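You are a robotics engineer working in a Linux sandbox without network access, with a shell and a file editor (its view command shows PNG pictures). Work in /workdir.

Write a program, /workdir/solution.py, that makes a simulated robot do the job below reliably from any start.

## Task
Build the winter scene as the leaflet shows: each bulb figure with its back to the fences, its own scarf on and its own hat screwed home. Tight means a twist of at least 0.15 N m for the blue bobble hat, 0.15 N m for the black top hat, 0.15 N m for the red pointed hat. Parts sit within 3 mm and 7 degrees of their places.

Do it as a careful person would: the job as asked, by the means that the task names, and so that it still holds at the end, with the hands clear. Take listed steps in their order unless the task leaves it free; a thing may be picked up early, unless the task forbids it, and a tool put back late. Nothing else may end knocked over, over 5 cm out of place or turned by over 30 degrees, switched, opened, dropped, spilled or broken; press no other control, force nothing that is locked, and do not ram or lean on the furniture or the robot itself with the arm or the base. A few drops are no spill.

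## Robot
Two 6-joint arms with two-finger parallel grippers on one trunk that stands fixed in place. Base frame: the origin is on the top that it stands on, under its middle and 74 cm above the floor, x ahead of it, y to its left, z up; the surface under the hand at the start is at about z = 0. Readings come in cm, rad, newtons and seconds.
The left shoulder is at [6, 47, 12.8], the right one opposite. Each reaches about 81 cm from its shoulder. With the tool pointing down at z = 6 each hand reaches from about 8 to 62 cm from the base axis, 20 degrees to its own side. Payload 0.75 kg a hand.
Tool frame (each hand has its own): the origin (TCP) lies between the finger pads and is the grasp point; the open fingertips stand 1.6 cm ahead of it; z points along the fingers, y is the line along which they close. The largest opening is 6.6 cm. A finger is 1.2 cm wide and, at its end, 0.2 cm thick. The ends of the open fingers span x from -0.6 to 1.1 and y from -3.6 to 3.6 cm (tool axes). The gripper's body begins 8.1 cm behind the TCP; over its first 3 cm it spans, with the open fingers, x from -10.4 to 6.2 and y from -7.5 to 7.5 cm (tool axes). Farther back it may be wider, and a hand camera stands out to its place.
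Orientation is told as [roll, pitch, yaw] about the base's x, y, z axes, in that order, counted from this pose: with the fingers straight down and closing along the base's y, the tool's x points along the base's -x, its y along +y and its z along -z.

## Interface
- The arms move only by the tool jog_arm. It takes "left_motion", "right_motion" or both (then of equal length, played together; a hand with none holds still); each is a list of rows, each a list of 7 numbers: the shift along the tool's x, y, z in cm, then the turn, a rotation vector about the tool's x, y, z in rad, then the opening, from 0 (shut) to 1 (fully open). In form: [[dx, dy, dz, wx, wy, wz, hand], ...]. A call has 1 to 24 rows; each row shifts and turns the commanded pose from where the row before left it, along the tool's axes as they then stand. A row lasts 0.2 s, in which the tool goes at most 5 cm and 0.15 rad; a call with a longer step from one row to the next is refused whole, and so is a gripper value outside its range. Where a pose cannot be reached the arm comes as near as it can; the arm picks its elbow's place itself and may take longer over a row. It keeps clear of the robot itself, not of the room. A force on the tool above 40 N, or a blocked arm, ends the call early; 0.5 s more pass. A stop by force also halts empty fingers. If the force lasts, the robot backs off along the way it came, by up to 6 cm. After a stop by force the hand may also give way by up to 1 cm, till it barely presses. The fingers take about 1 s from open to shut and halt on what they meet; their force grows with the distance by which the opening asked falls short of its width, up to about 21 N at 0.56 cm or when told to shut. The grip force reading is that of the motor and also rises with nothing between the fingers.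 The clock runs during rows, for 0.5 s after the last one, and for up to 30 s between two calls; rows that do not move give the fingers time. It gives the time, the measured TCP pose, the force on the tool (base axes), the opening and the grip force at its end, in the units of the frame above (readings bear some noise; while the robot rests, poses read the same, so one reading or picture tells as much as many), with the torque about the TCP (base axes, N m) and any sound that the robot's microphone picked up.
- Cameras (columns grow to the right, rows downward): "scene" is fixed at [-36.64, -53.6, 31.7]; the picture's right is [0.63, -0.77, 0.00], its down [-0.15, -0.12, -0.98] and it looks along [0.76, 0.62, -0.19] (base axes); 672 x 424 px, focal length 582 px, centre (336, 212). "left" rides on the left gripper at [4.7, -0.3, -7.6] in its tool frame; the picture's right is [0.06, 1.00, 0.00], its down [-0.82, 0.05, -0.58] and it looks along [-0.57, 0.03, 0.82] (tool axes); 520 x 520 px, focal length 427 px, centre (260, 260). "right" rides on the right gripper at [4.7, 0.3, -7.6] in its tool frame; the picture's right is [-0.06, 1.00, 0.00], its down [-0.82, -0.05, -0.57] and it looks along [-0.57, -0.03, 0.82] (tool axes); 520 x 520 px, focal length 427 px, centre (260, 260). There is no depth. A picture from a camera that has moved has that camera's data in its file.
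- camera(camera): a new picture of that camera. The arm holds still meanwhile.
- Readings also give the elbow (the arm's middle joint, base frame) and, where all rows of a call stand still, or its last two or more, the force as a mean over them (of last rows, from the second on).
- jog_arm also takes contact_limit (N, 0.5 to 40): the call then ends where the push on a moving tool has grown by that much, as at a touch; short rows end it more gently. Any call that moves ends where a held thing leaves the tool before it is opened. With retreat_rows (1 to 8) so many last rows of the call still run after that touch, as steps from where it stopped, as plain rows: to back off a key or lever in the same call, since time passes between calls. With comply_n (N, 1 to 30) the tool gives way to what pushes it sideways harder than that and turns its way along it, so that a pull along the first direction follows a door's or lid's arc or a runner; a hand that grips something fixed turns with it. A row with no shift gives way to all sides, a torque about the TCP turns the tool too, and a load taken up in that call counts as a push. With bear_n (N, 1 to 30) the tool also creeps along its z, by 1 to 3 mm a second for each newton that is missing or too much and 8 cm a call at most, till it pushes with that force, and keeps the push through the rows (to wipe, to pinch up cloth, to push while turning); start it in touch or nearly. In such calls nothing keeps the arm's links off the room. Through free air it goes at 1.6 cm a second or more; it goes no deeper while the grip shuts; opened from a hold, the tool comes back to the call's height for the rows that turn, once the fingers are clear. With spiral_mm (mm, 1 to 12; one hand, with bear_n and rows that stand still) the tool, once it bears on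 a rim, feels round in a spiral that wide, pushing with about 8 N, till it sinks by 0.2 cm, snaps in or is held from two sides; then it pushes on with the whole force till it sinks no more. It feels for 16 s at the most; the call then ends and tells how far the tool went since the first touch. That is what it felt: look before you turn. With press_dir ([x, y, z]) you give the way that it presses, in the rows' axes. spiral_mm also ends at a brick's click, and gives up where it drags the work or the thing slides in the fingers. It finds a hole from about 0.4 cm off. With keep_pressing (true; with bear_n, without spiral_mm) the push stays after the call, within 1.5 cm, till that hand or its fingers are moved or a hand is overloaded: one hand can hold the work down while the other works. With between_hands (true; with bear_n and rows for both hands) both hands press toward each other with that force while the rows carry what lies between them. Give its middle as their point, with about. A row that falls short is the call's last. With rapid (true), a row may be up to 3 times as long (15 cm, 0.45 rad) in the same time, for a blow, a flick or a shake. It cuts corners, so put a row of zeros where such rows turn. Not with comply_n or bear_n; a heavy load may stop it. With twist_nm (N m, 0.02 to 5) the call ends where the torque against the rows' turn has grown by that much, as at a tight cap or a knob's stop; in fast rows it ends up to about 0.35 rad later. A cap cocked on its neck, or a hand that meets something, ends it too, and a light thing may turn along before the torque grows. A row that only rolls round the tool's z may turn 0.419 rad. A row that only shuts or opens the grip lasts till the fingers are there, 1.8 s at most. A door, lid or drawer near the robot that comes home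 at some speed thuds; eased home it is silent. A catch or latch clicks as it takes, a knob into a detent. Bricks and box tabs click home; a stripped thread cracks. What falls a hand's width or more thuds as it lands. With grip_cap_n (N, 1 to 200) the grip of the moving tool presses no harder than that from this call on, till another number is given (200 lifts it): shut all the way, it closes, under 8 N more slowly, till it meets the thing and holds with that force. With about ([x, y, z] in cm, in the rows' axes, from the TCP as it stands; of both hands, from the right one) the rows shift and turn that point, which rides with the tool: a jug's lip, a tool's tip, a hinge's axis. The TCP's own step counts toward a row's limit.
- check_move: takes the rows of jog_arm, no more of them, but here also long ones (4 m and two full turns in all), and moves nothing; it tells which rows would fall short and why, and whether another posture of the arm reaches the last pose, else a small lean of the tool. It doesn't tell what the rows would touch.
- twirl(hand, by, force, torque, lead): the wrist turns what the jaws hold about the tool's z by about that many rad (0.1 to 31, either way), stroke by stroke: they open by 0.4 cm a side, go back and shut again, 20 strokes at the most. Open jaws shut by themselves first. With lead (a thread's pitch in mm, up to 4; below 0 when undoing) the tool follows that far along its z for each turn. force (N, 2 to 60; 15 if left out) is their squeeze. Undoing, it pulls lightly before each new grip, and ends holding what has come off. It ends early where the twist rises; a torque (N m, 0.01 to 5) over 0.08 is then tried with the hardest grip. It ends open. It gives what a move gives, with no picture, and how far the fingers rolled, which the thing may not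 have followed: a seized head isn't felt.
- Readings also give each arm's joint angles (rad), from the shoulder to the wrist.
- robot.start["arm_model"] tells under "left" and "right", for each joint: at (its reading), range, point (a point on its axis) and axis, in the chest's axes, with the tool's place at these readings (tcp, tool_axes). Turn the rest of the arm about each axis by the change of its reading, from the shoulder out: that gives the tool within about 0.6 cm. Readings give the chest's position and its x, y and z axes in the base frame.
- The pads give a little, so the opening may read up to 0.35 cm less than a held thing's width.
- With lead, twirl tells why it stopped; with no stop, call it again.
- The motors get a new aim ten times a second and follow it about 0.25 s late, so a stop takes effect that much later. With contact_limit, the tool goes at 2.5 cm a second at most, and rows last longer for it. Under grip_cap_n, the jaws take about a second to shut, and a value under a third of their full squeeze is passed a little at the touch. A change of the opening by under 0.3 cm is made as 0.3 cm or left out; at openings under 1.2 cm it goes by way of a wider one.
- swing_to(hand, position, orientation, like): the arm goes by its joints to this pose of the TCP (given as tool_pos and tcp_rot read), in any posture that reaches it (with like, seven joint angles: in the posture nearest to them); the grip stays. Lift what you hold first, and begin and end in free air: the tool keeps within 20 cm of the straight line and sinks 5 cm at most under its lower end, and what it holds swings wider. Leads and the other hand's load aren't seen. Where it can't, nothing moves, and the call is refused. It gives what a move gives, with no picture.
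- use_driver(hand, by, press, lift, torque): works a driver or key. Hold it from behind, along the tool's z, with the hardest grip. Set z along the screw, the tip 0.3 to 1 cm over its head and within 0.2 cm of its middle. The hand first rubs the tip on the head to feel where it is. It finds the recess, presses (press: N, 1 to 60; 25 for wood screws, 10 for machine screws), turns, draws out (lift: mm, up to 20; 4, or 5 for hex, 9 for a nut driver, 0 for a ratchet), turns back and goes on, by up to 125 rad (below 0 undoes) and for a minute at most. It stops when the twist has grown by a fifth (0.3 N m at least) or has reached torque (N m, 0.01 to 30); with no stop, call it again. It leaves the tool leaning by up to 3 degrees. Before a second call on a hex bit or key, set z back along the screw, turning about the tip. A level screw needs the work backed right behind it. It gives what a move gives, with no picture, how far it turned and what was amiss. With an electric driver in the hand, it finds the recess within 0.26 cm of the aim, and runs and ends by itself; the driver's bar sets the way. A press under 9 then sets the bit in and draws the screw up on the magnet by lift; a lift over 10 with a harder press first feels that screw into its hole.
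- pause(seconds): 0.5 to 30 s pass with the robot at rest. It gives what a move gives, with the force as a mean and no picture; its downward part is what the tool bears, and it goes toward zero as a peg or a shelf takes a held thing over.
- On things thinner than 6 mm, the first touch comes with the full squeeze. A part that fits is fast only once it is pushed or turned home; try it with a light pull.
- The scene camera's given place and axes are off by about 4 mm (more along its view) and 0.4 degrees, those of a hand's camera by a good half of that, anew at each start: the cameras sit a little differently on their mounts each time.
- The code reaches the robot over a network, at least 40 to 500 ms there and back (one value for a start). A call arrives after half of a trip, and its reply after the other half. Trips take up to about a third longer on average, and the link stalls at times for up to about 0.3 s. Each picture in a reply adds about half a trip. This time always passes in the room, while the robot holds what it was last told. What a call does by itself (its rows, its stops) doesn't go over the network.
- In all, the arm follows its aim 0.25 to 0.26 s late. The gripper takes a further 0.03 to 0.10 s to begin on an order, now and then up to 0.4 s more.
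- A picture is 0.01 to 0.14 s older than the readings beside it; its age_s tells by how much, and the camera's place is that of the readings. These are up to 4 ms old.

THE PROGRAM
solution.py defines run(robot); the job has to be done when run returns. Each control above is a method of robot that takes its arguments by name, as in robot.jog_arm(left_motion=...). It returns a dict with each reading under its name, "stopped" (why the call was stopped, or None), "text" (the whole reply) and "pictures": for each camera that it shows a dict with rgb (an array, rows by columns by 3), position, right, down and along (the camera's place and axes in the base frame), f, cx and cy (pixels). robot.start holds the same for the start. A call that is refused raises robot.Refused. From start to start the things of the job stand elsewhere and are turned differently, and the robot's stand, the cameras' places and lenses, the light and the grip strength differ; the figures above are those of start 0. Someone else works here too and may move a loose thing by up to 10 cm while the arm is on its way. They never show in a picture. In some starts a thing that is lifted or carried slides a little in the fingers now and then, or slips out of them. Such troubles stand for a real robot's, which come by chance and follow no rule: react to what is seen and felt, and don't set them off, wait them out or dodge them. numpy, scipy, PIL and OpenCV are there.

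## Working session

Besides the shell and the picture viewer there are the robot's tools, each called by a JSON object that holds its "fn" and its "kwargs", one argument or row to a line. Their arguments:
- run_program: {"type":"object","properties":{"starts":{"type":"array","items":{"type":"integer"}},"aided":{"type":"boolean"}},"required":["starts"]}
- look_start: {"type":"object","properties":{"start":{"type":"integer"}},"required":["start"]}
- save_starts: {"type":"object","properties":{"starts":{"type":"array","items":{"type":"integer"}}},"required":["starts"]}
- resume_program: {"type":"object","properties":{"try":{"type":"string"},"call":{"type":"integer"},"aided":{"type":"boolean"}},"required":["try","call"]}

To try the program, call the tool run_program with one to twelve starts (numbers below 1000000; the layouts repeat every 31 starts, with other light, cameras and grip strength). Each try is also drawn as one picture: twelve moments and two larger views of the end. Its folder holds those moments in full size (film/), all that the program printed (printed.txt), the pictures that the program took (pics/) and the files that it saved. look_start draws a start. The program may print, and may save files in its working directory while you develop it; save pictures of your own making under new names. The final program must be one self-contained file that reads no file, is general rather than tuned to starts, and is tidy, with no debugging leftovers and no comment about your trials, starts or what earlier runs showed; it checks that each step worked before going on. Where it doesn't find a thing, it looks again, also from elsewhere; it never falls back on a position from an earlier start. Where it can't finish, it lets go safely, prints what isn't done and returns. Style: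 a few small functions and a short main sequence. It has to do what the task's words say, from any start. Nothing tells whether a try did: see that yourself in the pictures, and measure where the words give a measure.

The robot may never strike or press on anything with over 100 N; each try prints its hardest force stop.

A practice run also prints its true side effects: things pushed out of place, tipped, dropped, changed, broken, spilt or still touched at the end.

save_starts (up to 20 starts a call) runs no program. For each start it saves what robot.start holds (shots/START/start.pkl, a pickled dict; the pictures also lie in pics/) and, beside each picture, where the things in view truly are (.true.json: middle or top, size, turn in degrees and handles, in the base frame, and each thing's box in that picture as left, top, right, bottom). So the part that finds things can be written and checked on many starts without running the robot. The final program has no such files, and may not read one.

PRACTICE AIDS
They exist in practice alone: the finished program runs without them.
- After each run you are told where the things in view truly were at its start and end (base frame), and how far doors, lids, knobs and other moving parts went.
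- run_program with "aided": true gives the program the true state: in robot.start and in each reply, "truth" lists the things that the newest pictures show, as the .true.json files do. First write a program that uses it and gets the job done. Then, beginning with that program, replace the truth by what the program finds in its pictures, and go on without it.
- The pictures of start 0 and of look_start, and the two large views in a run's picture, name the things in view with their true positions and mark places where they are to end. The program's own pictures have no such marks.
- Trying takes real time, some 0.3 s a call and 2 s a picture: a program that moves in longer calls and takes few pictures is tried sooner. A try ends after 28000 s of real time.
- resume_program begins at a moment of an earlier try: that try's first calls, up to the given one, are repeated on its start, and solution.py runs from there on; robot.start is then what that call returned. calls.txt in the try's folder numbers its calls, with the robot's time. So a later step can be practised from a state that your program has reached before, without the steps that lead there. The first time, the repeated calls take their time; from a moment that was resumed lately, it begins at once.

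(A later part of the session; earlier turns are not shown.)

```bash
cd /workdir && ls && wc -l src/* exp/* && cat build.sh && cat src/a_geom.py src/b_shapes.py src/c_models.py
```

```text
_c.py
_r1.py
build.sh
cal
data
dev.py
exp
keep_grip
mont.py
pics
runs
shots
solution.py
src
start0
tab.py
tab2.py
v
   162 src/a_geom.py
   187 src/b_shapes.py
    85 src/c_models.py
   136 src/d_arm.py
   262 src/e_view.py
   121 src/f_move.py
   133 src/g_find.py
    35 src/h_job.py
    37 src/i_scene.py
   198 src/j_hands.py
    39 exp/base0.py
    65 exp/base1.py
    25 exp/c1.py
     9 exp/c2.py
     7 exp/dbg.py
    11 exp/e1.py
    51 exp/e2.py
    15 exp/e3.py
    10 exp/e4.py
    13 exp/e5.py
    45 exp/emod.py
    17 exp/f1.py
    19 exp/f2.py
    22 exp/f3.py
    19 exp/f4.py
    68 exp/h.py
    58 exp/m.py
    53 exp/m1.py
    15 exp/m2.py
     7 exp/m3.py
     4 exp/o1.py
    26 exp/o2.py
    13 exp/o3.py
     5 exp/o4.py
    22 exp/o5.py
    13 exp/o6.py
    77 exp/pfit.py
    44 exp/r1.py
    20 exp/rect.py
   439 exp/sight.pkl
    28 exp/t1.py
    55 exp/t2.py
    30 exp/t3.py
    39 exp/t4.py
    62 exp/t_close.py
    18 exp/t_fr.py
  2819 total
#!/bin/bash
# usage: build.sh [dev files...]  -> solution.py
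cd /workdir; cat src/[a-y]_*.py "$@" > solution.py; python3 -c "import ast;ast.parse(open('solution.py').read())"; wc -l solution.py
"""Builds the winter scene: figures, scarves, hats, fences and trees, in the leaflet's order.

Lengths are in cm and angles in rad. A pose is a 4 x 4 matrix; a part's own z is its upright axis.
"""
import itertools
from copy import copy
from dataclasses import dataclass, field
from functools import cached_property

import cv2
import numpy as np
from scipy.optimize import least_squares
from scipy.spatial import ConvexHull, KDTree
from scipy.spatial.transform import Rotation

DEG = np.pi / 180
UP = np.array([0.0, 0.0, 1.0])
FINGERS_DOWN = np.diag([-1.0, 1.0, -1.0])
WAIST_LIMIT = 1.335  # farther round, the arm meets the trunk


class Trouble(Exception):
    """A step did not work; the caller looks again and retries, or gives up safely."""


# ---------------------------------------------------------------- geometry

def rot_x(a):
    c, s = np.cos(a), np.sin(a)
    return np.array([[1.0, 0, 0], [0, c, -s], [0, s, c]])


def rot_y(a):
    c, s = np.cos(a), np.sin(a)
    return np.array([[c, 0, s], [0, 1.0, 0], [-s, 0, c]])


def rot_z(a):
    c, s = np.cos(a), np.sin(a)
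    return np.array([[c, -s, 0], [s, c, 0], [0, 0, 1.0]])


def rot(vector):
    return cv2.Rodrigues(np.array(vector, float))[0]


def rot_vector(R):
    return Rotation.from_matrix(R).as_rotvec()


def pose(R=np.eye(3), p=(0, 0, 0)):
    T = np.eye(4)
    T[:3, :3], T[:3, 3] = R, p
    return T


def shift(x=0.0, y=0.0, z=0.0):
    return pose(p=(x, y, z))


def inv(T):
    return pose(T[:3, :3].T, -T[:3, :3].T @ T[:3, 3])


def carry(T, points):
    """Points given in the frame T, told in the frame that T is given in."""
    return np.asarray(points) @ T[:3, :3].T + T[:3, 3]


def nudged(T, step):
    """T after a small turn (step[:3]) and shift (step[3:]) in its own axes."""
    return T @ pose(rot(step[:3]), step[3:])


def step_between(A, B):
    D = inv(A) @ B
    return np.r_[rot_vector(D[:3, :3]), D[:3, 3]]


def unit(v):
    return v / np.maximum(np.linalg.norm(v, axis=-1, keepdims=True), 1e-9)


def length(v):
    return np.linalg.norm(v, axis=-1)


def wrap(angle, period=2 * np.pi):
    return (angle + period / 2) % period - period / 2


def heading(T):
    return np.arctan2(T[1, 0], T[0, 0])


def lean(T):
    return np.arccos(np.clip(T[2, 2], -1, 1))


def grid(*axes):
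    return np.stack(np.meshgrid(*axes, indexing="ij"), -1).reshape(-1, len(axes))


def axes_along(direction):
    """Axes whose z has this direction."""
    z = unit(direction)
    return rot_z(np.arctan2(z[1], z[0])) @ rot_y(np.arccos(np.clip(z[2], -1, 1)))


def hand_axes(yaw, pitch=0.0, roll=0.0):
    """Tool axes; with a negative pitch the fingers point out along the yaw."""
    return rot_z(yaw) @ rot_y(pitch) @ rot_x(roll) @ FINGERS_DOWN


class Chain:
    """Kinematics of one arm: waist, shoulder, elbow and a wrist whose three axes meet.

    Joint angles are the motors' readings; offsets and stand tell how the true arm differs from them.
    """

    def __init__(self, model, chest):
        points, at = np.array(model["point"]), model["at"]
        upper = points[3] - points[1]
        self.sign = model["axis"][0][2]
        self.shoulder = points[1] + chest
        self.upper, self.fore = length(upper), length(points[5] - points[3])
        self.hand = length(model["tcp"] - points[5])
        self.crook = np.arctan2(length(upper[:2]), upper[2]) * np.sign(upper[0]) - at[1]
        self.low, self.high = np.delete(model["range"], 2, axis=0).T
        self.low[0], self.high[0] = -WAIST_LIMIT, WAIST_LIMIT
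        self.offsets, self.stand = np.zeros(6), shift(*self.shoulder)

    def links(self, q):
        """Elbow, wrist and tool pose."""
        q = q + self.offsets
        waist = self.stand[:3, :3] @ rot_z(self.sign * q[0])
        elbow = self.stand[:3, 3] + waist @ rot_y(q[1] + self.crook)[:, 2] * self.upper
        fore = waist @ rot_y(q[1] + q[2])
        wrist = elbow + fore[:, 2] * self.fore
        R = fore @ rot_z(self.sign * q[3]) @ rot_y(q[4]) @ rot_z(self.sign * q[5])
        return elbow, wrist, pose(R, wrist + R[:, 2] * self.hand)

    def tool(self, q):
        return self.links(q)[2]

    def solve(self, T):
        """Joint angles for a tool pose, with the elbow up and the wrist bent downward."""
        T = inv(self.stand) @ T
        w = T[:3, 3] - T[:3, 2] * self.hand
        cos = (w @ w - self.upper ** 2 - self.fore ** 2) / (2 * self.upper * self.fore)
        bend = np.arccos(min(max(cos, -1), 1))
        tip = np.arctan2(np.hypot(w[0], w[1]), w[2])
        tip -= np.arctan2(self.fore * np.sin(bend), self.upper + self.fore * np.cos(bend))
        waist = np.arctan2(w[1], w[0])
        M = (rot_z(waist) @ rot_y(tip + bend)).T @ T[:3, :3]
        return wrap(np.array([self.sign * waist, tip - self.crook, bend + self.crook,
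                              self.sign * np.arctan2(M[1, 2], M[0, 2]), np.arctan2(np.hypot(M[0, 2], M[1, 2]), M[2, 2]),
                              self.sign * np.arctan2(M[2, 1], -M[2, 0])]) - self.offsets)

    def slack(self, q):
        """How far the joints are from their ends, a straight elbow and a straight wrist."""
        return min((q - self.low).min(), (self.high - q).min(), q[2] - self.crook - 0.2, q[4] - 0.25)


# ---------------------------------------------------------------- shapes

# Each paint beside the table's colour: least and most log lightness, log red / green, log blue / green, their spread.
PAINTS = {
    "table": (-0.65, 0.22, 0.0, 0.0, 0.02), "plaque": (0.1, 0.8, -0.035, 0.04, 0.02), "wood": (-0.4, 0.45, 0.2, -0.35, 0.05),
    "white": (-0.25, 0.8, 0.06, -0.04, 0.03), "black": (-2.4, -0.85, 0.12, -0.2, 0.17), "stick": (-1.1, 0.0, 0.17, -0.29, 0.05),
    "brown": (-1.5, 0.0, 0.33, -0.68, 0.08), "skin": (-0.6, 0.25, 0.29, -0.28, 0.05), "leaf": (-1.9, -0.6, -0.75, -0.85, 0.16),
    "green": (-1.7, -0.4, -0.85, -1.0, 0.2), "red": (-1.6, -0.1, 1.2, -0.4, 0.16), "blue": (-1.1, 0.0, -0.7, 0.56, 0.12),
    "purple": (-1.4, 0.0, 0.54, 0.72, 0.14), "yellow": (-0.9, 0.2, 0.24, -1.45, 0.12)}
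PAINT = {name: k for k, name in enumerate([*PAINTS, "mirror", "bright"])}
SIDES = np.array([(rot_z(2.4 * k) @ rot_y(np.arccos(1 - (k + 0.5) / 75)))[:, 2] for k in range(150)])


def thinned(points, spacing):
    """Indices of points that lie about a spacing apart."""
    cells = np.floor(points / spacing + 0.37).astype(int) @ [1, 1009, 1009 ** 2]
    return np.unique(cells, return_index=True)[1]


class Lathe:
    """A turned solid. Its profile runs counterclockwise as (radius, z, paint of the stretch that follows)."""
    CELL = 0.04

    def __init__(self, profile, x=0.0):
        self.origin = np.array([x, 0.0, 0.0])
        corners = np.array([p[:2] for p in profile], float)
        rows = []
        for a, b, (*_, paint) in zip(corners, corners[1:], profile):
            normal = unit(np.array([b[1] - a[1], a[0] - b[0]]))
            for t in np.linspace(0, 1, 2 + int(length(b - a) / 0.25)):
                rows.append([*(a + (b - a) * t), *normal, PAINT[paint]])
        r, z, nr, nz, paint = np.array(rows).T[..., None]
        turn = np.linspace(0, 2 * np.pi, 49)
        self.points = np.stack([r * np.cos(turn), r * np.sin(turn), z + 0 * turn], -1) + self.origin
        self.normals = np.stack([nr * np.cos(turn), nr * np.sin(turn), nz + 0 * turn], -1)
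        self.paints = (paint + 0 * turn).astype(int)
        self.low = np.array([-corners[:, 0].max(), corners[:, 1].min()]) - 2
        mask = np.zeros(((corners.max(0) + 2 - self.low) / self.CELL).astype(int)[::-1], np.uint8)
        cv2.fillPoly(mask, [np.round((corners * [s, 1] - self.low) / self.CELL).astype(int) for s in (1, -1)], 1)
        outside, inside = (cv2.distanceTransform(m, cv2.DIST_L2, 0) for m in (1 - mask, mask))
        self.field = (outside - inside) * self.CELL

    def skin(self):
        return self.points.reshape(-1, 3), self.normals.reshape(-1, 3), self.paints.ravel()

    def distance(self, points):
        p = points - self.origin
        cell = (np.stack([np.hypot(p[..., 0], p[..., 1]), p[..., 2]], -1) - self.low) / self.CELL
        held = np.clip(cell, 0, np.array(self.field.shape[::-1]) - 1)
        k = np.round(held).astype(int)
        return self.field[k[..., 1], k[..., 0]] + 0.7 * length(cell - held) * self.CELL

    def outline(self, eye):
        facing = ((eye - self.points) * self.normals).sum(-1)
        found = []
        for a, b in ((np.s_[:-1], np.s_[1:]), (np.s_[:, :-1], np.s_[:, 1:])):
            turns = facing[a] * facing[b] < 0
            t = (facing[a][turns] / (facing[a][turns] - facing[b][turns]))[:, None]
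            mix = [v[a][turns] * (1 - t) + v[b][turns] * t for v in (self.points, self.normals)]
            found.append((mix[0], unit(mix[1]), np.where(facing[a] > 0, self.paints[a], self.paints[b])[turns]))
        return [np.concatenate(column) for column in zip(*found)]


class Block:
    """A convex solid with flat faces. Where its creases show, they count as outline too."""

    def __init__(self, corners, paint="black", creases=False):
        self.creases = creases
        self.hull = hull = ConvexHull(corners)
        self.paint, self.planes = PAINT[paint], np.unique(hull.equations.round(6), axis=0)
        points, sides = [], []
        for face, (triangle, neighbours) in enumerate(zip(hull.simplices, hull.neighbors)):
            for k, other in enumerate(neighbours):
                pair = hull.equations[[face, other], :3]
                if other > face and pair[0] @ pair[1] < 0.999:
                    a, b = hull.points[np.delete(triangle, k)]
                    count = 1 + int(length(b - a) / 0.3)
                    points += [a + (b - a) * (i + 0.5) / count for i in range(count)]
                    sides += [pair] * count
        self.edges, self.sides = np.array(points), np.array(sides)

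    def skin(self):
        points, normals = [], []
        for triangle, plane in zip(self.hull.points[self.hull.simplices], self.hull.equations):
            count = 2 + int(length(triangle - triangle[[1, 2, 0]]).max() / 0.5)
            mix = grid(*[np.linspace(0, 1, count)] * 2)
            mix = mix[mix.sum(1) < 1.001]
            points.append(triangle[0] + mix @ (triangle[1:] - triangle[0]))
            normals.append(np.tile(plane[:3], (len(mix), 1)))
        points = np.concatenate(points)
        return points, np.concatenate(normals), np.full(len(points), self.paint)

    def distance(self, points):
        return (points @ self.planes[:, :3].T + self.planes[:, 3]).max(-1)

    def outline(self, eye):
        facing = ((eye - self.edges)[:, None] * self.sides).sum(-1)
        crease = (facing.min(1) > 0.2 * length(eye - self.edges)) & self.creases
        shown = (facing.prod(1) < 0) | crease
        normals = (facing[:, ::-1, None] * self.sides * [[1], [-1]]).sum(1) * np.sign(facing[:, 1:])
        return self.edges[shown], unit(normals[shown]), np.where(crease, PAINT["mirror"], self.paint)[shown]


def box(x, y, z, paint="black", creases=False):
    """A block from its spans; a single number is a span of that much to either side."""
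    return Block(grid(*[(-s, s) if np.isscalar(s) else s for s in (x, y, z)]), paint, creases)


class Shape:
    """A rigid thing made of lathes and blocks."""

    def __init__(self, *solids, spacing=0.5):
        self.solids, self.spacing, self.marks = solids, spacing, []
        points, normals, paints = map(np.concatenate, zip(*(s.skin() for s in solids)))
        bare = np.flatnonzero(self.distance(points + 0.1 * normals) > 0)
        keep = bare[thinned(points[bare] + 0.4 * normals[bare] * spacing, spacing)]
        self.points, self.normals, self.paints = points[keep], normals[keep], paints[keep]
        self.middle = (points.min(0) + points.max(0)) / 2
        self.radius, self.half = length(points - self.middle).max(), np.ptp(points, axis=0) / 2

    def distance(self, points):
        """About how far the points are from the surface, negative inside."""
        return np.min([s.distance(points) for s in self.solids], 0)

    def outline(self, eye):
        """Points on the outline as seen from the eye, normals across the line of sight, and paints."""
        points, normals, paints = map(np.concatenate, zip(*(s.outline(eye) for s in self.solids)))
        keep = thinned(points + 0.1 * normals, self.spacing / 2)
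        return points[keep], normals[keep], paints[keep]

    @cached_property
    def looks(self):
        """For each of the SIDES that it may be seen from: points that show, points just beside it, and their paints."""
        random, gap, looks = np.random.default_rng(0), max(self.spacing, 0.6), []
        for side in SIDES:
            facing, depth = self.normals @ side, self.points @ side
            flat = self.points - np.outer(depth, side)
            tree = KDTree(flat)
            apart, near = tree.query(flat, 10)
            covered = ((apart < 0.7 * self.spacing) & (depth[near] > depth[:, None] + 2.5 * self.spacing)).any(1)
            shown = np.maximum(facing - 0.2, 0) * ~covered + 1e-9
            outward = gap * unit(self.normals - np.outer(facing, side))
            beside = (tree.query(flat + outward)[0] > 0.75 * gap) + 1e-9
            a, b = (random.choice(len(flat), 100, p=weights / weights.sum()) for weights in (shown, beside))
            looks.append(([self.points[a], self.points[b] + outward[b]], [self.paints[a], self.paints[b]]))
        return [np.array(column) for column in zip(*looks)]


class PlaqueShape(Shape):
    """The plaque; its outline is the rim of its top face and of its pockets and holes."""
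    TOP = 1.8
    POCKETS = ((-9, -2.8), (0, -2.8), (9, -2.8))
    FENCE_HOLES = ((-7.7, 5), (-1.7, 5), (1.7, 5), (7.7, 5))
    TREE_HOLES = ((-12.5, 4), (12.5, 4))

    def __init__(self):
        super().__init__(box(15, 7, (0, self.TOP), "plaque"), spacing=2)
        rims = [self.square((0, 0), (14.98, 6.98), 0.8, 1)] + [self.square(c, (1.44, 1.44), 0.3, -1) for c in self.POCKETS]
        around = np.array([rot_z(a)[:2, 0] for a in np.arange(10) * np.pi / 5])
        for holes, radius in ((self.FENCE_HOLES, 0.275), (self.TREE_HOLES, 0.405)):
            rims += [(c + radius * around, -around) for c in holes]
        points, outward = map(np.concatenate, zip(*rims))
        self.rim = np.c_[points, np.full(len(points), self.TOP)]
        self.outward = np.c_[outward, np.zeros(len(points))]
        self.outer = np.arange(len(points)) < len(rims[0][0])

    @staticmethod
    def square(centre, half, step, sign):
        points, normals = [], []
        for axis, side in itertools.product((0, 1), (-1, 1)):
            normal, along, span = side * np.eye(2)[axis], np.eye(2)[1 - axis], half[1 - axis] - 0.3
            for s in np.linspace(-span, span, int(2 * span / step)):
                points.append(centre + normal * half[axis] + along * s)
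                normals.append(sign * normal)
        return np.array(points), np.array(normals)

    def outline(self, eye):
        rays = eye - self.rim
        crisp = ~self.outer | ((rays * self.outward).sum(1) < 0)
        normals = unit(np.cross(rays, np.cross(self.outward, UP)))
        normals *= np.sign((normals * self.outward).sum(1, keepdims=True))
        return self.rim[crisp], normals[crisp], np.full(crisp.sum(), PAINT["bright"])


PLAQUE = PlaqueShape()


def finger(side):
    tip = grid((-0.12, 0.82), (0, 0.12), (1.6,))
    root = grid((-3.3, 2.4), (0.3, 2.6), (-4.3, -7.6))
    return Block(np.r_[tip, root] * [1, side, 1])


FINGERS = [Shape(finger(side), spacing=0.6) for side in (-1, 1)]
HAND = Shape(box(2.8, 7.5, (-10.3, -7.6)), box((2.8, 6.3), 1.4, (-10, -7.2)), box((-10.6, -2.8), 2.6, (-14, -9.3)),
             box(2.8, 3.2, (-23, -10.3)), spacing=1.2)
LIMB = Shape(Lathe([(0, -3, "black"), (3.8, -2, "black"), (3.8, 32, "black"), (0, 33.5, "black")]), spacing=3)
TRUNK = Shape(Lathe([(0, 0, "mirror"), (6, 0, "mirror"), (6, 12, "blue"), (3, 14, "blue"), (3, 40, "blue"), (0, 40, "blue")]),
              spacing=3)
ARM_BASE = Shape(Lathe([(r, z, "black") for r, z in ((0, 0), (11.5, 0), (11.5, 2), (7, 2), (7, 14), (0, 14))]),
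                 box((-19, 0), 6, (0, 7)), spacing=3)


def hand_pieces(tool, width):
    """The hand's shapes with their poses."""
    return [(HAND, tool)] + [(shape, tool @ shift(y=side * width / 2)) for shape, side in zip(FINGERS, (-1, 1))]


def arc(radius, z, first, last, paint, count=6):
    """A stretch of a ball's profile, between two latitudes in degrees."""
    return [(radius * np.cos(a), z + radius * np.sin(a), paint) for a in np.linspace(first, last, count) * DEG]


def bulb(body, belt, face, *patches):
    """A figure that faces its own -y; its patches of paint are (z, half height, half angle, paint)."""
    ball = arc(3.0, 4.4, -60, -7, body, 7)[:-1] + [(2.98, 4.05, belt)] + arc(3.0, 4.4, 7.6, 28, body, 4)
    neck = [(2.18, 6.5, body), (1.92, 7.0, face), (1.52, 8.0, face), (1.33, 8.9, face)]
    cap = [(1.27, 9.3, "mirror"), (1.27, 11.1, "black"), (0.85, 11.38, "black"), (0, 11.48, "black")]
    shape = Shape(Lathe([(0, 1.4, "white"), (1.45, 1.4, "white")] + ball + neck + cap), box(1.35, 1.35, (0, 1.4), "brown", True))
    heights, radii = np.array([(z, r) for r, z, _ in ball + neck + cap]).T
    around = np.arctan2(shape.points[:, 0], -shape.points[:, 1])
    for z, tall, wide, paint in patches:
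        shape.paints[np.hypot((shape.points[:, 2] - z) / tall, around / (wide * DEG)) < 0.9] = PAINT[paint]
        for u, v in ((0, 0), (0.5, 0), (-0.5, 0), (0, 0.5), (0, -0.5)):
            point = rot_z(u * wide * DEG) @ [0, -np.interp(z + v * tall, heights, radii), z + v * tall]
            shape.marks.append((point, PAINT[paint], PAINT[body if z < 7 else face]))
    return shape


def tree():
    profile = [(0, 0, "brown"), (0.3, 0, "brown"), (0.385, 0.1, "brown"), (0.385, 2.8, "leaf")]
    for r, z in ((1.97, 2.8), (1.97, 3.9), (1.1, 5), (1.55, 5), (1.55, 5.9), (0.75, 7.1), (1.17, 7.1), (1.15, 7.95), (0, 9.8)):
        profile.append((r, z, "leaf"))
    return Shape(Lathe(profile), spacing=0.4)


def fence():
    post = [(r, z, "stick") for r, z in ((0, 0), (0.15, 0), (0.235, 0.1), (0.235, 5.6), (0.15, 5.7), (0, 5.7))]
    picket = np.r_[grid((-0.5, 0.5), (-0.22, 0.22), (1.65, 5.7)), grid((0,), (-0.22, 0.22), (6.4,))]
    rails = [box(3.9, y, z, "stick") for y in ((-0.4, -0.22), (0.22, 0.4)) for z in ((2.2, 3.1), (4.3, 5.2))]
    return Shape(*rails, *(Lathe(post, x) for x in (-3, 3)), *(Block(picket + [x, 0, 0], "stick") for x in (-1.6, 0, 1.6)),
                 spacing=0.4)


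def scarf(paint):
    section = (2.2, 0), (2.7, 0), (2.84, 0.25), (2.84, 0.75), (2.7, 1), (2.2, 1), (2.08, 0.75), (2.08, 0.25), (2.2, 0)
    return Shape(Lathe([(r, z, paint) for r, z in section]), spacing=0.4)


def hat(brim, body, crown):
    inside = [(0, 2.1, body), (1.37, 2.1, body), (1.37, 0.3, brim), (1.5, 0, brim)]
    return Shape(Lathe(inside + [(2.1, 0, brim), (2.1, 0.4, brim)] + crown), spacing=0.4)


def board(*rails):
    return Shape(box(12, 13, (0, 0.8), "wood"), *(box(11, y, (0.8, z), "wood") for y, z in rails), spacing=1.5)


PENGUIN = bulb("black", "black", "black", (4.3, 2.2, 49, "white"), (8.3, 0.95, 50, "white"))
SNOWMAN = bulb("white", "white", "white", *((z, 0.22, 5, "black") for z in (4.05, 5.05, 6.0)), (8.3, 0.2, 11, "brown"))
ELF = bulb("green", "black", "skin", *((z, 0.15, 8, "yellow") for z in (3.95, 4.9, 5.75)), (8.12, 0.2, 11, "red"))
TREE, FENCE = tree(), fence()
BOBBLE_HAT = hat("white", "blue", [(1.7, 0.4, "blue"), (1.7, 2.35, "blue"), (1.5, 2.9, "blue"), (0.9, 3.35, "blue")]
                 + arc(0.55, 4.0, -60, 90, "white"))
TOP_HAT = hat("black", "black", [(1.72, 0.4, "red"), (1.72, 1.1, "black"), (1.72, 3.43, "black"), (0, 3.43, "black")])
POINTED_HAT = hat("white", "red", [(1.72, 0.4, "red"), (1.72, 2.3, "red")] + arc(0.57, 5.6, -60, 90, "white"))
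BOARD = board()
FIGURE_BOARD = board(((4.5, 9.5), 2.3), ((-3.2, -0.8), 2.3), ((-10.2, -7.8), 2.3))
HAT_BOARD = board(((-7.8, -7.0), 1.5), ((-5.0, -4.2), 1.5))
LEAFLET = Shape(Block(grid((-21, 21), (-9.6, 9.6), (0,)).tolist() + [(x, 2, 26.5) for x in (-21, 21)], "white"), spacing=2.5)
```

```bash
cd /workdir && cat src/d_arm.py src/e_view.py
```

```text
# ---------------------------------------------------------------- arm

OPENING = 6.6
FRICTION_LAG = np.array([0.3, 0.55, 0.6, 0.25, 0.25, 0.45]) * DEG
ERROR_SPREAD = np.r_[np.array([0.8, 0.3, 0.35, 3, 1.5, 3.5, 0.17, 0.17, 0.17]) * DEG, 0.17, 0.17, 0.17,
                     0.3 * DEG, 0.3 * DEG, 0.3, 0.3, 0.1]


class Link:
    """The robot, and its newest readings of both arms."""

    def __init__(self, robot):
        self.robot, self.start, self.reply = robot, robot.start, robot.start

    def call(self, control, **arguments):
        self.reply = getattr(self.robot, control)(**arguments)
        return self.reply


class Arm:
    """One arm. Its aim and readings are in the motors' terms; all other poses are true ones, that is, calibrated."""

    def __init__(self, link, side):
        self.link, self.side = link, side
        self.motors, self.chain = (Chain(link.start["arm_model"][side], np.array(link.start["chest position"]))
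                                   for _ in range(2))
        self.mount = self.lens = inv(self.read_pose()) @ camera_pose(link.start["pictures"][side])
        self.errors = np.zeros(len(ERROR_SPREAD))
        self.sag, self.way = np.zeros(6), np.zeros(6)
        self.aim, self.opening = self.read_pose(), min(self.width, OPENING)
        self.load = self.grip = None

    def read(self, name):
        return np.array(self.link.reply[f"{self.side}_{name}"])

    def read_pose(self):
        return pose(Rotation.from_euler("xyz", self.read("tcp_rot")).as_matrix() @ FINGERS_DOWN,
                    self.read("tool_pos"))

    @property
    def width(self):
        return float(self.read("grip_width"))

    @property
    def q(self):
        return self.motors.solve(self.read_pose())

    @property
    def tool(self):
        return self.chain.tool(self.q)

    def assume(self, errors):
        """Takes these joint offsets and errors of the camera's mount and of the arm's stand as true."""
        self.errors, self.chain.offsets, self.lens = errors, errors[:6], nudged(self.mount, errors[6:12])
        self.chain.stand = nudged(shift(*self.chain.shoulder), np.insert(errors[12:], 2, 0))

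    def reach(self, T):
        """Joint angles for a tool pose, or None where the arm does not get there with ease."""
        q = self.chain.solve(T)
        return q if self.chain.slack(q) > 0.04 else None

    def pieces(self, q=None, width=None):
        """The shapes and poses of the hand, the limbs and what the hand holds."""
        elbow, wrist, tool = self.chain.links(self.q if q is None else q)
        limbs = [(LIMB, pose(axes_along(b - a), a)) for a, b in ((self.chain.shoulder, elbow), (elbow, wrist))]
        load = [(self.load.shape, tool @ self.grip)] if self.load else []
        return hand_pieces(tool, self.width if width is None else width) + limbs + load

    def jog(self, steps, **options):
        """Plays steps of the aim (turn, shift); returns whether they all ran as asked."""
        for first in range(0, len(steps), 24):
            part = steps[first:first + 24]
            rows = [[*map(float, s[3:]), *map(float, s[:3]), self.opening / OPENING] for s in part]
            reply = self.link.call("jog_arm", **{f"{self.side}_motion": rows}, **options)
            for step in part:
                self.aim = nudged(self.aim, step)
            if reply["stopped"] or "out of reach" in reply["text"]:
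                self.forget_aim()
                return False
        return True

    def forget_aim(self):
        self.aim = self.read_pose()
        self.sag, self.way = np.zeros(6), np.zeros(6)

    def steps_through(self, aims, pace):
        """Row steps that take the aim through these joint angles, none longer than the pace."""
        steps, here = [], self.aim
        start = self.motors.solve(here)
        for end in aims:
            for count in itertools.count(1):
                poses = [here] + [self.motors.tool(start + (end - start) * (k + 1) / count) for k in range(count)]
                leg = np.array([step_between(a, b) for a, b in zip(poses, poses[1:])])
                if length(leg[:, :3]).max() < 0.145 and length(leg[:, 3:]).max() < pace:
                    break
            steps += list(leg)
            start, here = end, poses[-1]
        return steps

    def aim_for(self, q):
        """The aim that holds the joints at q: it leads by what friction and weight take."""
        return q + self.sag + self.way * FRICTION_LAG

    def follow(self, path, pace=3.5, still=0, **options):
        """Follows a path of joint angles."""
        before, aims = self.q, []
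        for q in path:
            moving = np.abs(q - before) > 0.15 * DEG
            self.way = np.where(moving, np.sign(q - before), self.way)
            aims.append(self.aim_for(q))
            before = np.where(moving, q, before)
        return self.jog(self.steps_through(aims, pace) + [np.zeros(6)] * still, **options)

    def learn(self, share=0.7):
        """Notes how far the joints have come to rest from their aim, in free air."""
        self.sag += share * (self.motors.solve(self.aim) - self.aim_for(self.q))

    def relax(self):
        """Brings the aim back to where the arm is, so that it presses on nothing."""
        self.way = np.zeros(6)
        self.follow([self.q])

    def slide(self, offsets, **options):
        """Shifts the aim, a row for each of these offsets from where it is now; the hand keeps its direction."""
        steps = np.diff([np.zeros(3), *offsets], axis=0) @ self.aim[:3, :3]
        return self.jog([np.r_[0, 0, 0, step] for step in steps], **options)

    def set_opening(self, width, **options):
        self.opening = float(np.clip(width, 0, OPENING))
        self.jog([np.zeros(6)], **options)

    def picture(self):
        shot = self.link.robot.camera(camera=self.side)["pictures"][self.side]
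        return View(self, shot)


# ---------------------------------------------------------------- pictures

def camera_pose(shot):
    axes = np.array([shot["right"], shot["down"], shot["along"]], float).T
    return pose(Rotation.from_matrix(axes).as_matrix(), shot["position"])


def sample(image, pixels, outside=np.nan):
    """The image's values at pixel positions of any shape."""
    flat = np.clip(pixels.reshape(-1, 2), -9, 9999).astype(np.float32)
    padded = np.pad(flat, ((0, -len(flat) % 1024 or 1024), (0, 0))).reshape(-1, 1024, 2)
    values = cv2.remap(image, padded, None, cv2.INTER_LINEAR, borderValue=(outside,) * 4)
    return values.reshape((-1,) + image.shape[2:])[:len(flat)].reshape(pixels.shape[:-1] + image.shape[2:])


def hidden(eye, points, pieces, margin=0.0):
    """Which of the points lie behind one of the (shape, pose) pieces."""
    covered = np.zeros(len(points), bool)
    rays, far = unit(eye - points), length(eye - points)
    for shape, T in pieces:
        to_middle = carry(T, shape.middle) - points
        along = (to_middle * rays).sum(1)
        near = (length(to_middle - along[:, None] * rays) < shape.radius + margin) & (along > -shape.radius) & ~covered
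        start, way = carry(inv(T), points[near]), rays[near] @ T[:3, :3]
        t = np.maximum(along[near] - shape.radius, 0.4)
        blocked = np.zeros(len(t), bool)
        for _ in range(14 if near.any() else 0):
            gap = shape.distance(start + way * t[:, None]) - margin
            blocked |= (gap < 0.02) & (t < far[near])
            t += np.maximum(gap, 0.25)
        covered[near] = blocked
    return covered


def paint_odds(colours):
    """For colours told as multiples of the table's: from -1 to 1, how much they are each paint and no background."""
    logs = np.log(colours + 0.1)
    light, tint = logs.mean(-1), logs[..., ::2] - logs[..., 1:2]
    grain = 0.006 / np.exp(light)
    fits = []
    for darkest, lightest, *hue, spread in PAINTS.values():
        depth, way = length(np.array(hue)), unit(np.array(hue))
        wide, long = grain + spread, grain + spread + 0.14 * depth
        miss = (((light - np.clip(light, darkest, lightest)) / 0.15) ** 2 + ((tint @ way - depth) / long) ** 2
                + ((tint * tint).sum(-1) - (tint @ way) ** 2) / wide ** 2)
        fits.append((1 + miss / 8) ** -5.5)
    grounds = [PAINT[name] for name in ("table", "plaque", "wood")]
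    rivals = [0.01 + 0.5 * sum(fits[g] for g in grounds if g != k) for k in range(len(fits))]
    return np.array([(fit - rival) / (fit + rival) for fit, rival in zip(fits, rivals)] + [0 * light], np.float32)


class View:
    """A hand camera's picture, with the calibrated pose that it was taken from."""

    def __init__(self, arm, shot):
        self.arm, self.width, self.rgb = arm, arm.width, shot["rgb"]
        self.f, self.centre = shot["f"], np.array([shot["cx"], shot["cy"]]) - 0.5
        self.q = arm.motors.solve(camera_pose(shot) @ inv(arm.mount))
        self.image = cv2.GaussianBlur(self.rgb.astype(np.float32), (0, 0), 0.7)
        self.brightness, self.known_odds = 4 * np.log(self.image.mean(2) + 20), []
        self.place()
        self.free = self.beside_fingers()

    def place(self):
        self.tool = self.arm.chain.tool(self.q)
        self.pose = self.tool @ self.arm.lens

    def moved(self, change):
        """The same picture, as if all that it shows had been moved along with the camera."""
        view = copy(self)
        view.pose = change @ self.pose
        return view

    @property
    def eye(self):
        return self.pose[:3, 3]

    def pixels(self, points):
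        c = (points - self.eye) @ self.pose[:3, :3]
        return self.f * c[..., :2] / np.maximum(c[..., 2:], 0.5) + self.centre

    def beside_fingers(self):
        """A mask that is 1 where the picture shows the room and not this hand's fingers."""
        near = np.zeros(self.rgb.shape[:2], np.uint8)
        for shape, T in hand_pieces(self.tool, self.width)[1:]:
            cv2.fillConvexPoly(near, cv2.convexHull(self.pixels(carry(T, shape.points)).astype(np.int32)), 1)
        dark = cv2.dilate(near, np.ones((31, 31))) & (self.image.max(2) < 0.6 * np.percentile(self.image, 75))
        return 1 - cv2.dilate(dark | cv2.erode(near, np.ones((31, 31))), np.ones((7, 7))).astype(np.float32)

    @property
    def odds(self):
        """For each paint, at half size: how much the picture looks like it; 0 where it tells nothing."""
        if not self.known_odds:
            small, free = (cv2.resize(m, None, fx=0.5, fy=0.5, interpolation=cv2.INTER_AREA) for m in (self.image, self.free))
            colours = small / self.arm.table_colour
            odds = paint_odds(colours)
            odds[PAINT["white"]][small.min(2) > 238] = odds[PAINT["plaque"]][small.min(2) > 238] = 0.7
            self.known_odds.append(np.pad(odds * free, ((0, 0), (1, 1), (1, 1))))
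        return self.known_odds[0]

    def paint(self, index, pixels):
        if index == PAINT["bright"]:
            return sample(self.brightness, pixels, 0)
        return sample(self.odds[index], pixels / 2 + 0.75, 0)

    def cells(self, points):
        """Where the points lie in the flattened maps of the odds."""
        size = len(self.odds[0])
        cells = np.clip(self.pixels(points) / 2 + 1.25, 0, size - 1).astype(np.int32)
        return cells[..., 1] * size + cells[..., 0]

    def unexplained(self, pieces):
        """A map like those of the odds that is 1 where the picture shows the room, and none of these pieces."""
        mask = np.pad(self.free[::2, ::2], 1)
        for shape, T in pieces:
            points = carry(T, shape.points + 0.15 * shape.normals)
            points = points[(points - self.eye) @ self.pose[:3, 2] > 3]
            if len(points):
                cv2.fillConvexPoly(mask, cv2.convexHull((self.pixels(points) / 2 + 1.25).astype(np.int32)), 0)
        return mask

    def shows(self, points):
        """Which of the points lie in the free part of the picture."""
        return (sample(self.free, self.pixels(points), 0) > 0.5) & ((points - self.eye) @ self.pose[:3, 2] > 5)

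    def find_edges(self, points, normals, paints, reach):
        """Looks for each outline point's edge within a reach of pixels.

        Returns how far outward it lies (pixels), the pixels to a cm there, and whether it was looked for and found.
        """
        across = (normals @ self.pose[:3, :3])[:, :2]
        scale = self.f / np.maximum((points - self.eye) @ self.pose[:3, 2], 0.5) / np.maximum(length(across), 0.2)
        s = np.arange(-reach - 2.5, reach + 2.6, 0.5)
        line = self.pixels(points)[:, None] + unit(across)[:, None] * s[:, None]
        colour, free = np.nan_to_num(sample(self.image, line)), sample(self.free, line, 0) > 0.99
        like = np.zeros(line.shape[:2])
        for index in np.unique(paints):
            like[paints == index] = self.paint(index, line[paints == index])
        contrast = length(colour[:, 2:-6] - colour[:, 6:-2]) * (free[:, :-8] & free[:, 8:])
        score = contrast * np.clip(0.2 + like[:, :-8] - like[:, 8:], 0, 1) * np.exp(-0.5 * (s[4:-4] / reach) ** 2)
        peak = (contrast[:, 1:-1] >= contrast[:, :-2]) & (contrast[:, 1:-1] >= contrast[:, 2:])
        k, i = np.argmax(score[:, 1:-1] * peak, 1) + 1, np.arange(len(points))
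        a, b, c = (contrast[i, k + d] for d in (-1, 0, 1))
        offset = s[4:-4][k] + 0.25 * np.clip((a - c) / np.minimum(a - 2 * b + c, -1e-6), -1, 1)
        looked = free[:, len(s) // 2 - 4] & free[:, len(s) // 2 + 4]
        return offset, scale, looked, looked & peak[i, k - 1] & (b > 10) & (score[i, k] > 1.5)


@dataclass
class Fit:
    pose: np.ndarray
    information: np.ndarray
    count: int
    support: float
    likeness: float = 0.0
    face: float = 0.0

    @property
    def merit(self):
        return self.likeness + self.support * min(1, self.count / 150)

    def good(self, count=30, support=0.55):
        return self.count >= count and self.support >= support


def doubt(turn, move, tilt=None, height=None):
    """Information matrix of a pose's step for these standard deviations."""
    tilt, height = tilt or turn, height or move
    return np.diag(np.array([tilt, tilt, turn, move, move, height], float) ** -2)


def fit_outline(shape, guess, views, prior, others=(), reaches=(8, 6, 4, 3, 2, 2), start=None, focus=None):
    """The pose near the guess at which the shape's outline lies on the pictures' edges, above all near the focus points."""
    T = guess if start is None else start
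    for reach in reaches:
        rows, offsets, places, looked_for = [], [], [], 0
        for view in views:
            points, normals, paints = shape.outline(carry(inv(T), view.eye))
            world, outward = carry(T, points), normals @ T[:3, :3].T
            own = [] if shape is PLAQUE else [(shape, T)]
            shown = ~(hidden(view.eye, world + 0.12 * outward, own) | hidden(view.eye, world, [*others, *view.robot], 0.1))
            offset, scale, looked, found = view.find_edges(world[shown], outward[shown], paints[shown], reach)
            rows.append((np.c_[np.cross(points, normals), normals][shown] * scale[:, None])[found])
            offsets.append(offset[found])
            places.append(world[shown][found])
            looked_for += looked.sum()
        J, offsets, places = map(np.concatenate, (rows, offsets, places))
        heed = 1 if focus is None else 0.06 + 6 / (1 + (length(places[:, None] - focus).min(1) / 2.4) ** 6)
        step, back = np.zeros(6), step_between(T, guess)
        for soft in np.array([1.0, 0.5, 0.3, 0.25]) * reach:
            weight = heed / (1 + ((offsets - J @ step) / soft) ** 2) ** 2 / (0.3 + 0.2 * reach) ** 2
            information = J.T @ (J * weight[:, None])
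            step = np.linalg.solve(information + prior, J.T @ (weight * offsets) + prior @ back)
        T = nudged(T, step)
    count = int((np.abs(offsets - J @ step) < 1.2).sum())
    return Fit(T, information, count, count / max(looked_for, 1))


# ---------------------------------------------------------------- plaque and calibration

def search_plaque(view, near=None, spread=40.0):
    """The plaque's rough pose, from matching its rims against the picture as seen from above."""
    cell, centre = 0.3, np.array([32.0, 5.0]) if near is None else near[:2, 3]
    ticks = np.arange(-spread - 17, spread + 17, cell)
    floor = np.c_[grid(ticks, ticks) + centre, np.full(len(ticks) ** 2, PLAQUE.TOP)]
    light = np.where(view.free > 0, cv2.GaussianBlur(view.brightness, (0, 0), 1.2), np.nan)
    top = sample(light.astype(np.float32), view.pixels(floor)).reshape(len(ticks), -1)
    slope = np.nan_to_num(np.stack(np.gradient(top), -1))
    slope = cv2.GaussianBlur(slope / (length(slope)[..., None] + 0.12), (0, 0), 0.8).astype(np.float32)
    turns = np.arange(0, 360, 3) * DEG if near is None else heading(near) + np.arange(-12, 13, 2) * DEG
    best = (-np.inf,)
    for turn, scale in itertools.product(turns, (0.95, 1.0, 1.05)):
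        template = np.zeros((119, 119, 2), np.float32)
        cells = np.round(scale * PLAQUE.rim @ rot_z(turn).T / cell).astype(int) + 59
        np.add.at(template, (cells[:, 0], cells[:, 1]), -(PLAQUE.outward @ rot_z(turn).T)[:, :2])
        _, score, _, (j, i) = cv2.minMaxLoc(cv2.matchTemplate(slope, template, cv2.TM_CCORR))
        best = max(best, (score, turn, scale, i + 59, j + 59))
    _, turn, scale, i, j = best
    middle = view.eye + (np.array([*(centre + ticks[[i, j]]), PLAQUE.TOP]) - view.eye) / scale
    return pose(rot_z(turn), middle - PLAQUE.TOP * UP)


def sight_plaque(view, near=None, others=()):
    """The plaque as this picture alone has it, looked for ever more widely; None if it is not seen."""
    loose = doubt(0.1, 2.0)
    for spread in (40,) if near is None else (0, 5, 40):
        guess = search_plaque(view, near if spread < 40 else None, spread) if spread else near
        fit = fit_outline(PLAQUE, guess, [view], loose, others, (9, 7, 5, 4, 3, 2, 2))
        if fit.good(60, 0.75):
            return fit
    return None


def table_colour(views, plaque):
    """The colour of the table round the plaque, in these pictures."""
    around = carry(plaque, np.r_[grid(np.arange(-17, 18, 2), (-10, 10), (0,)), grid((-18, 18), np.arange(-8, 9, 2), (0,))])
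    colours = np.concatenate([sample(v.image, v.pixels(around), 0)[sample(v.free, v.pixels(around), 0) > 0.9] for v in views])
    return np.median(colours[np.ptp(colours, axis=1) < 0.25 * colours.max(1)], 0)


def calibrate(arms, sightings, plaque):
    """Fits the arms' errors and the plaque's pose to sightings: (view, plaque in camera axes, information)."""
    noise = np.linalg.inv(doubt(0.02 * DEG, 0.025))
    weights = [np.linalg.cholesky(np.linalg.inv(0.5 * np.linalg.inv(info + doubt(0.1, 2.0)) + noise)).T
               for *_, info in sightings]
    spread = np.tile(ERROR_SPREAD, len(arms))

    def misses(x):
        for arm, errors in zip(arms, np.split(x[3:], len(arms))):
            arm.assume(errors)
        T = pose(rot_z(x[2]), (x[0], x[1], 0))
        for view, *_ in sightings:
            view.place()
        return np.concatenate([W @ step_between(view.pose @ seen, T) for (view, seen, _), W in zip(sightings, weights)]
                              + [x[3:] / spread])

    start = np.concatenate([plaque[:2, 3], [heading(plaque)]] + [arm.errors for arm in arms])
    x = least_squares(misses, start, x_scale=np.r_[1, 1, 0.03, spread], loss="soft_l1", f_scale=2.5, max_nfev=15).x
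    each = length(misses(x)[:6 * len(sightings)].reshape(-1, 6))
    return pose(rot_z(x[2]), (x[0], x[1], 0)), each
```

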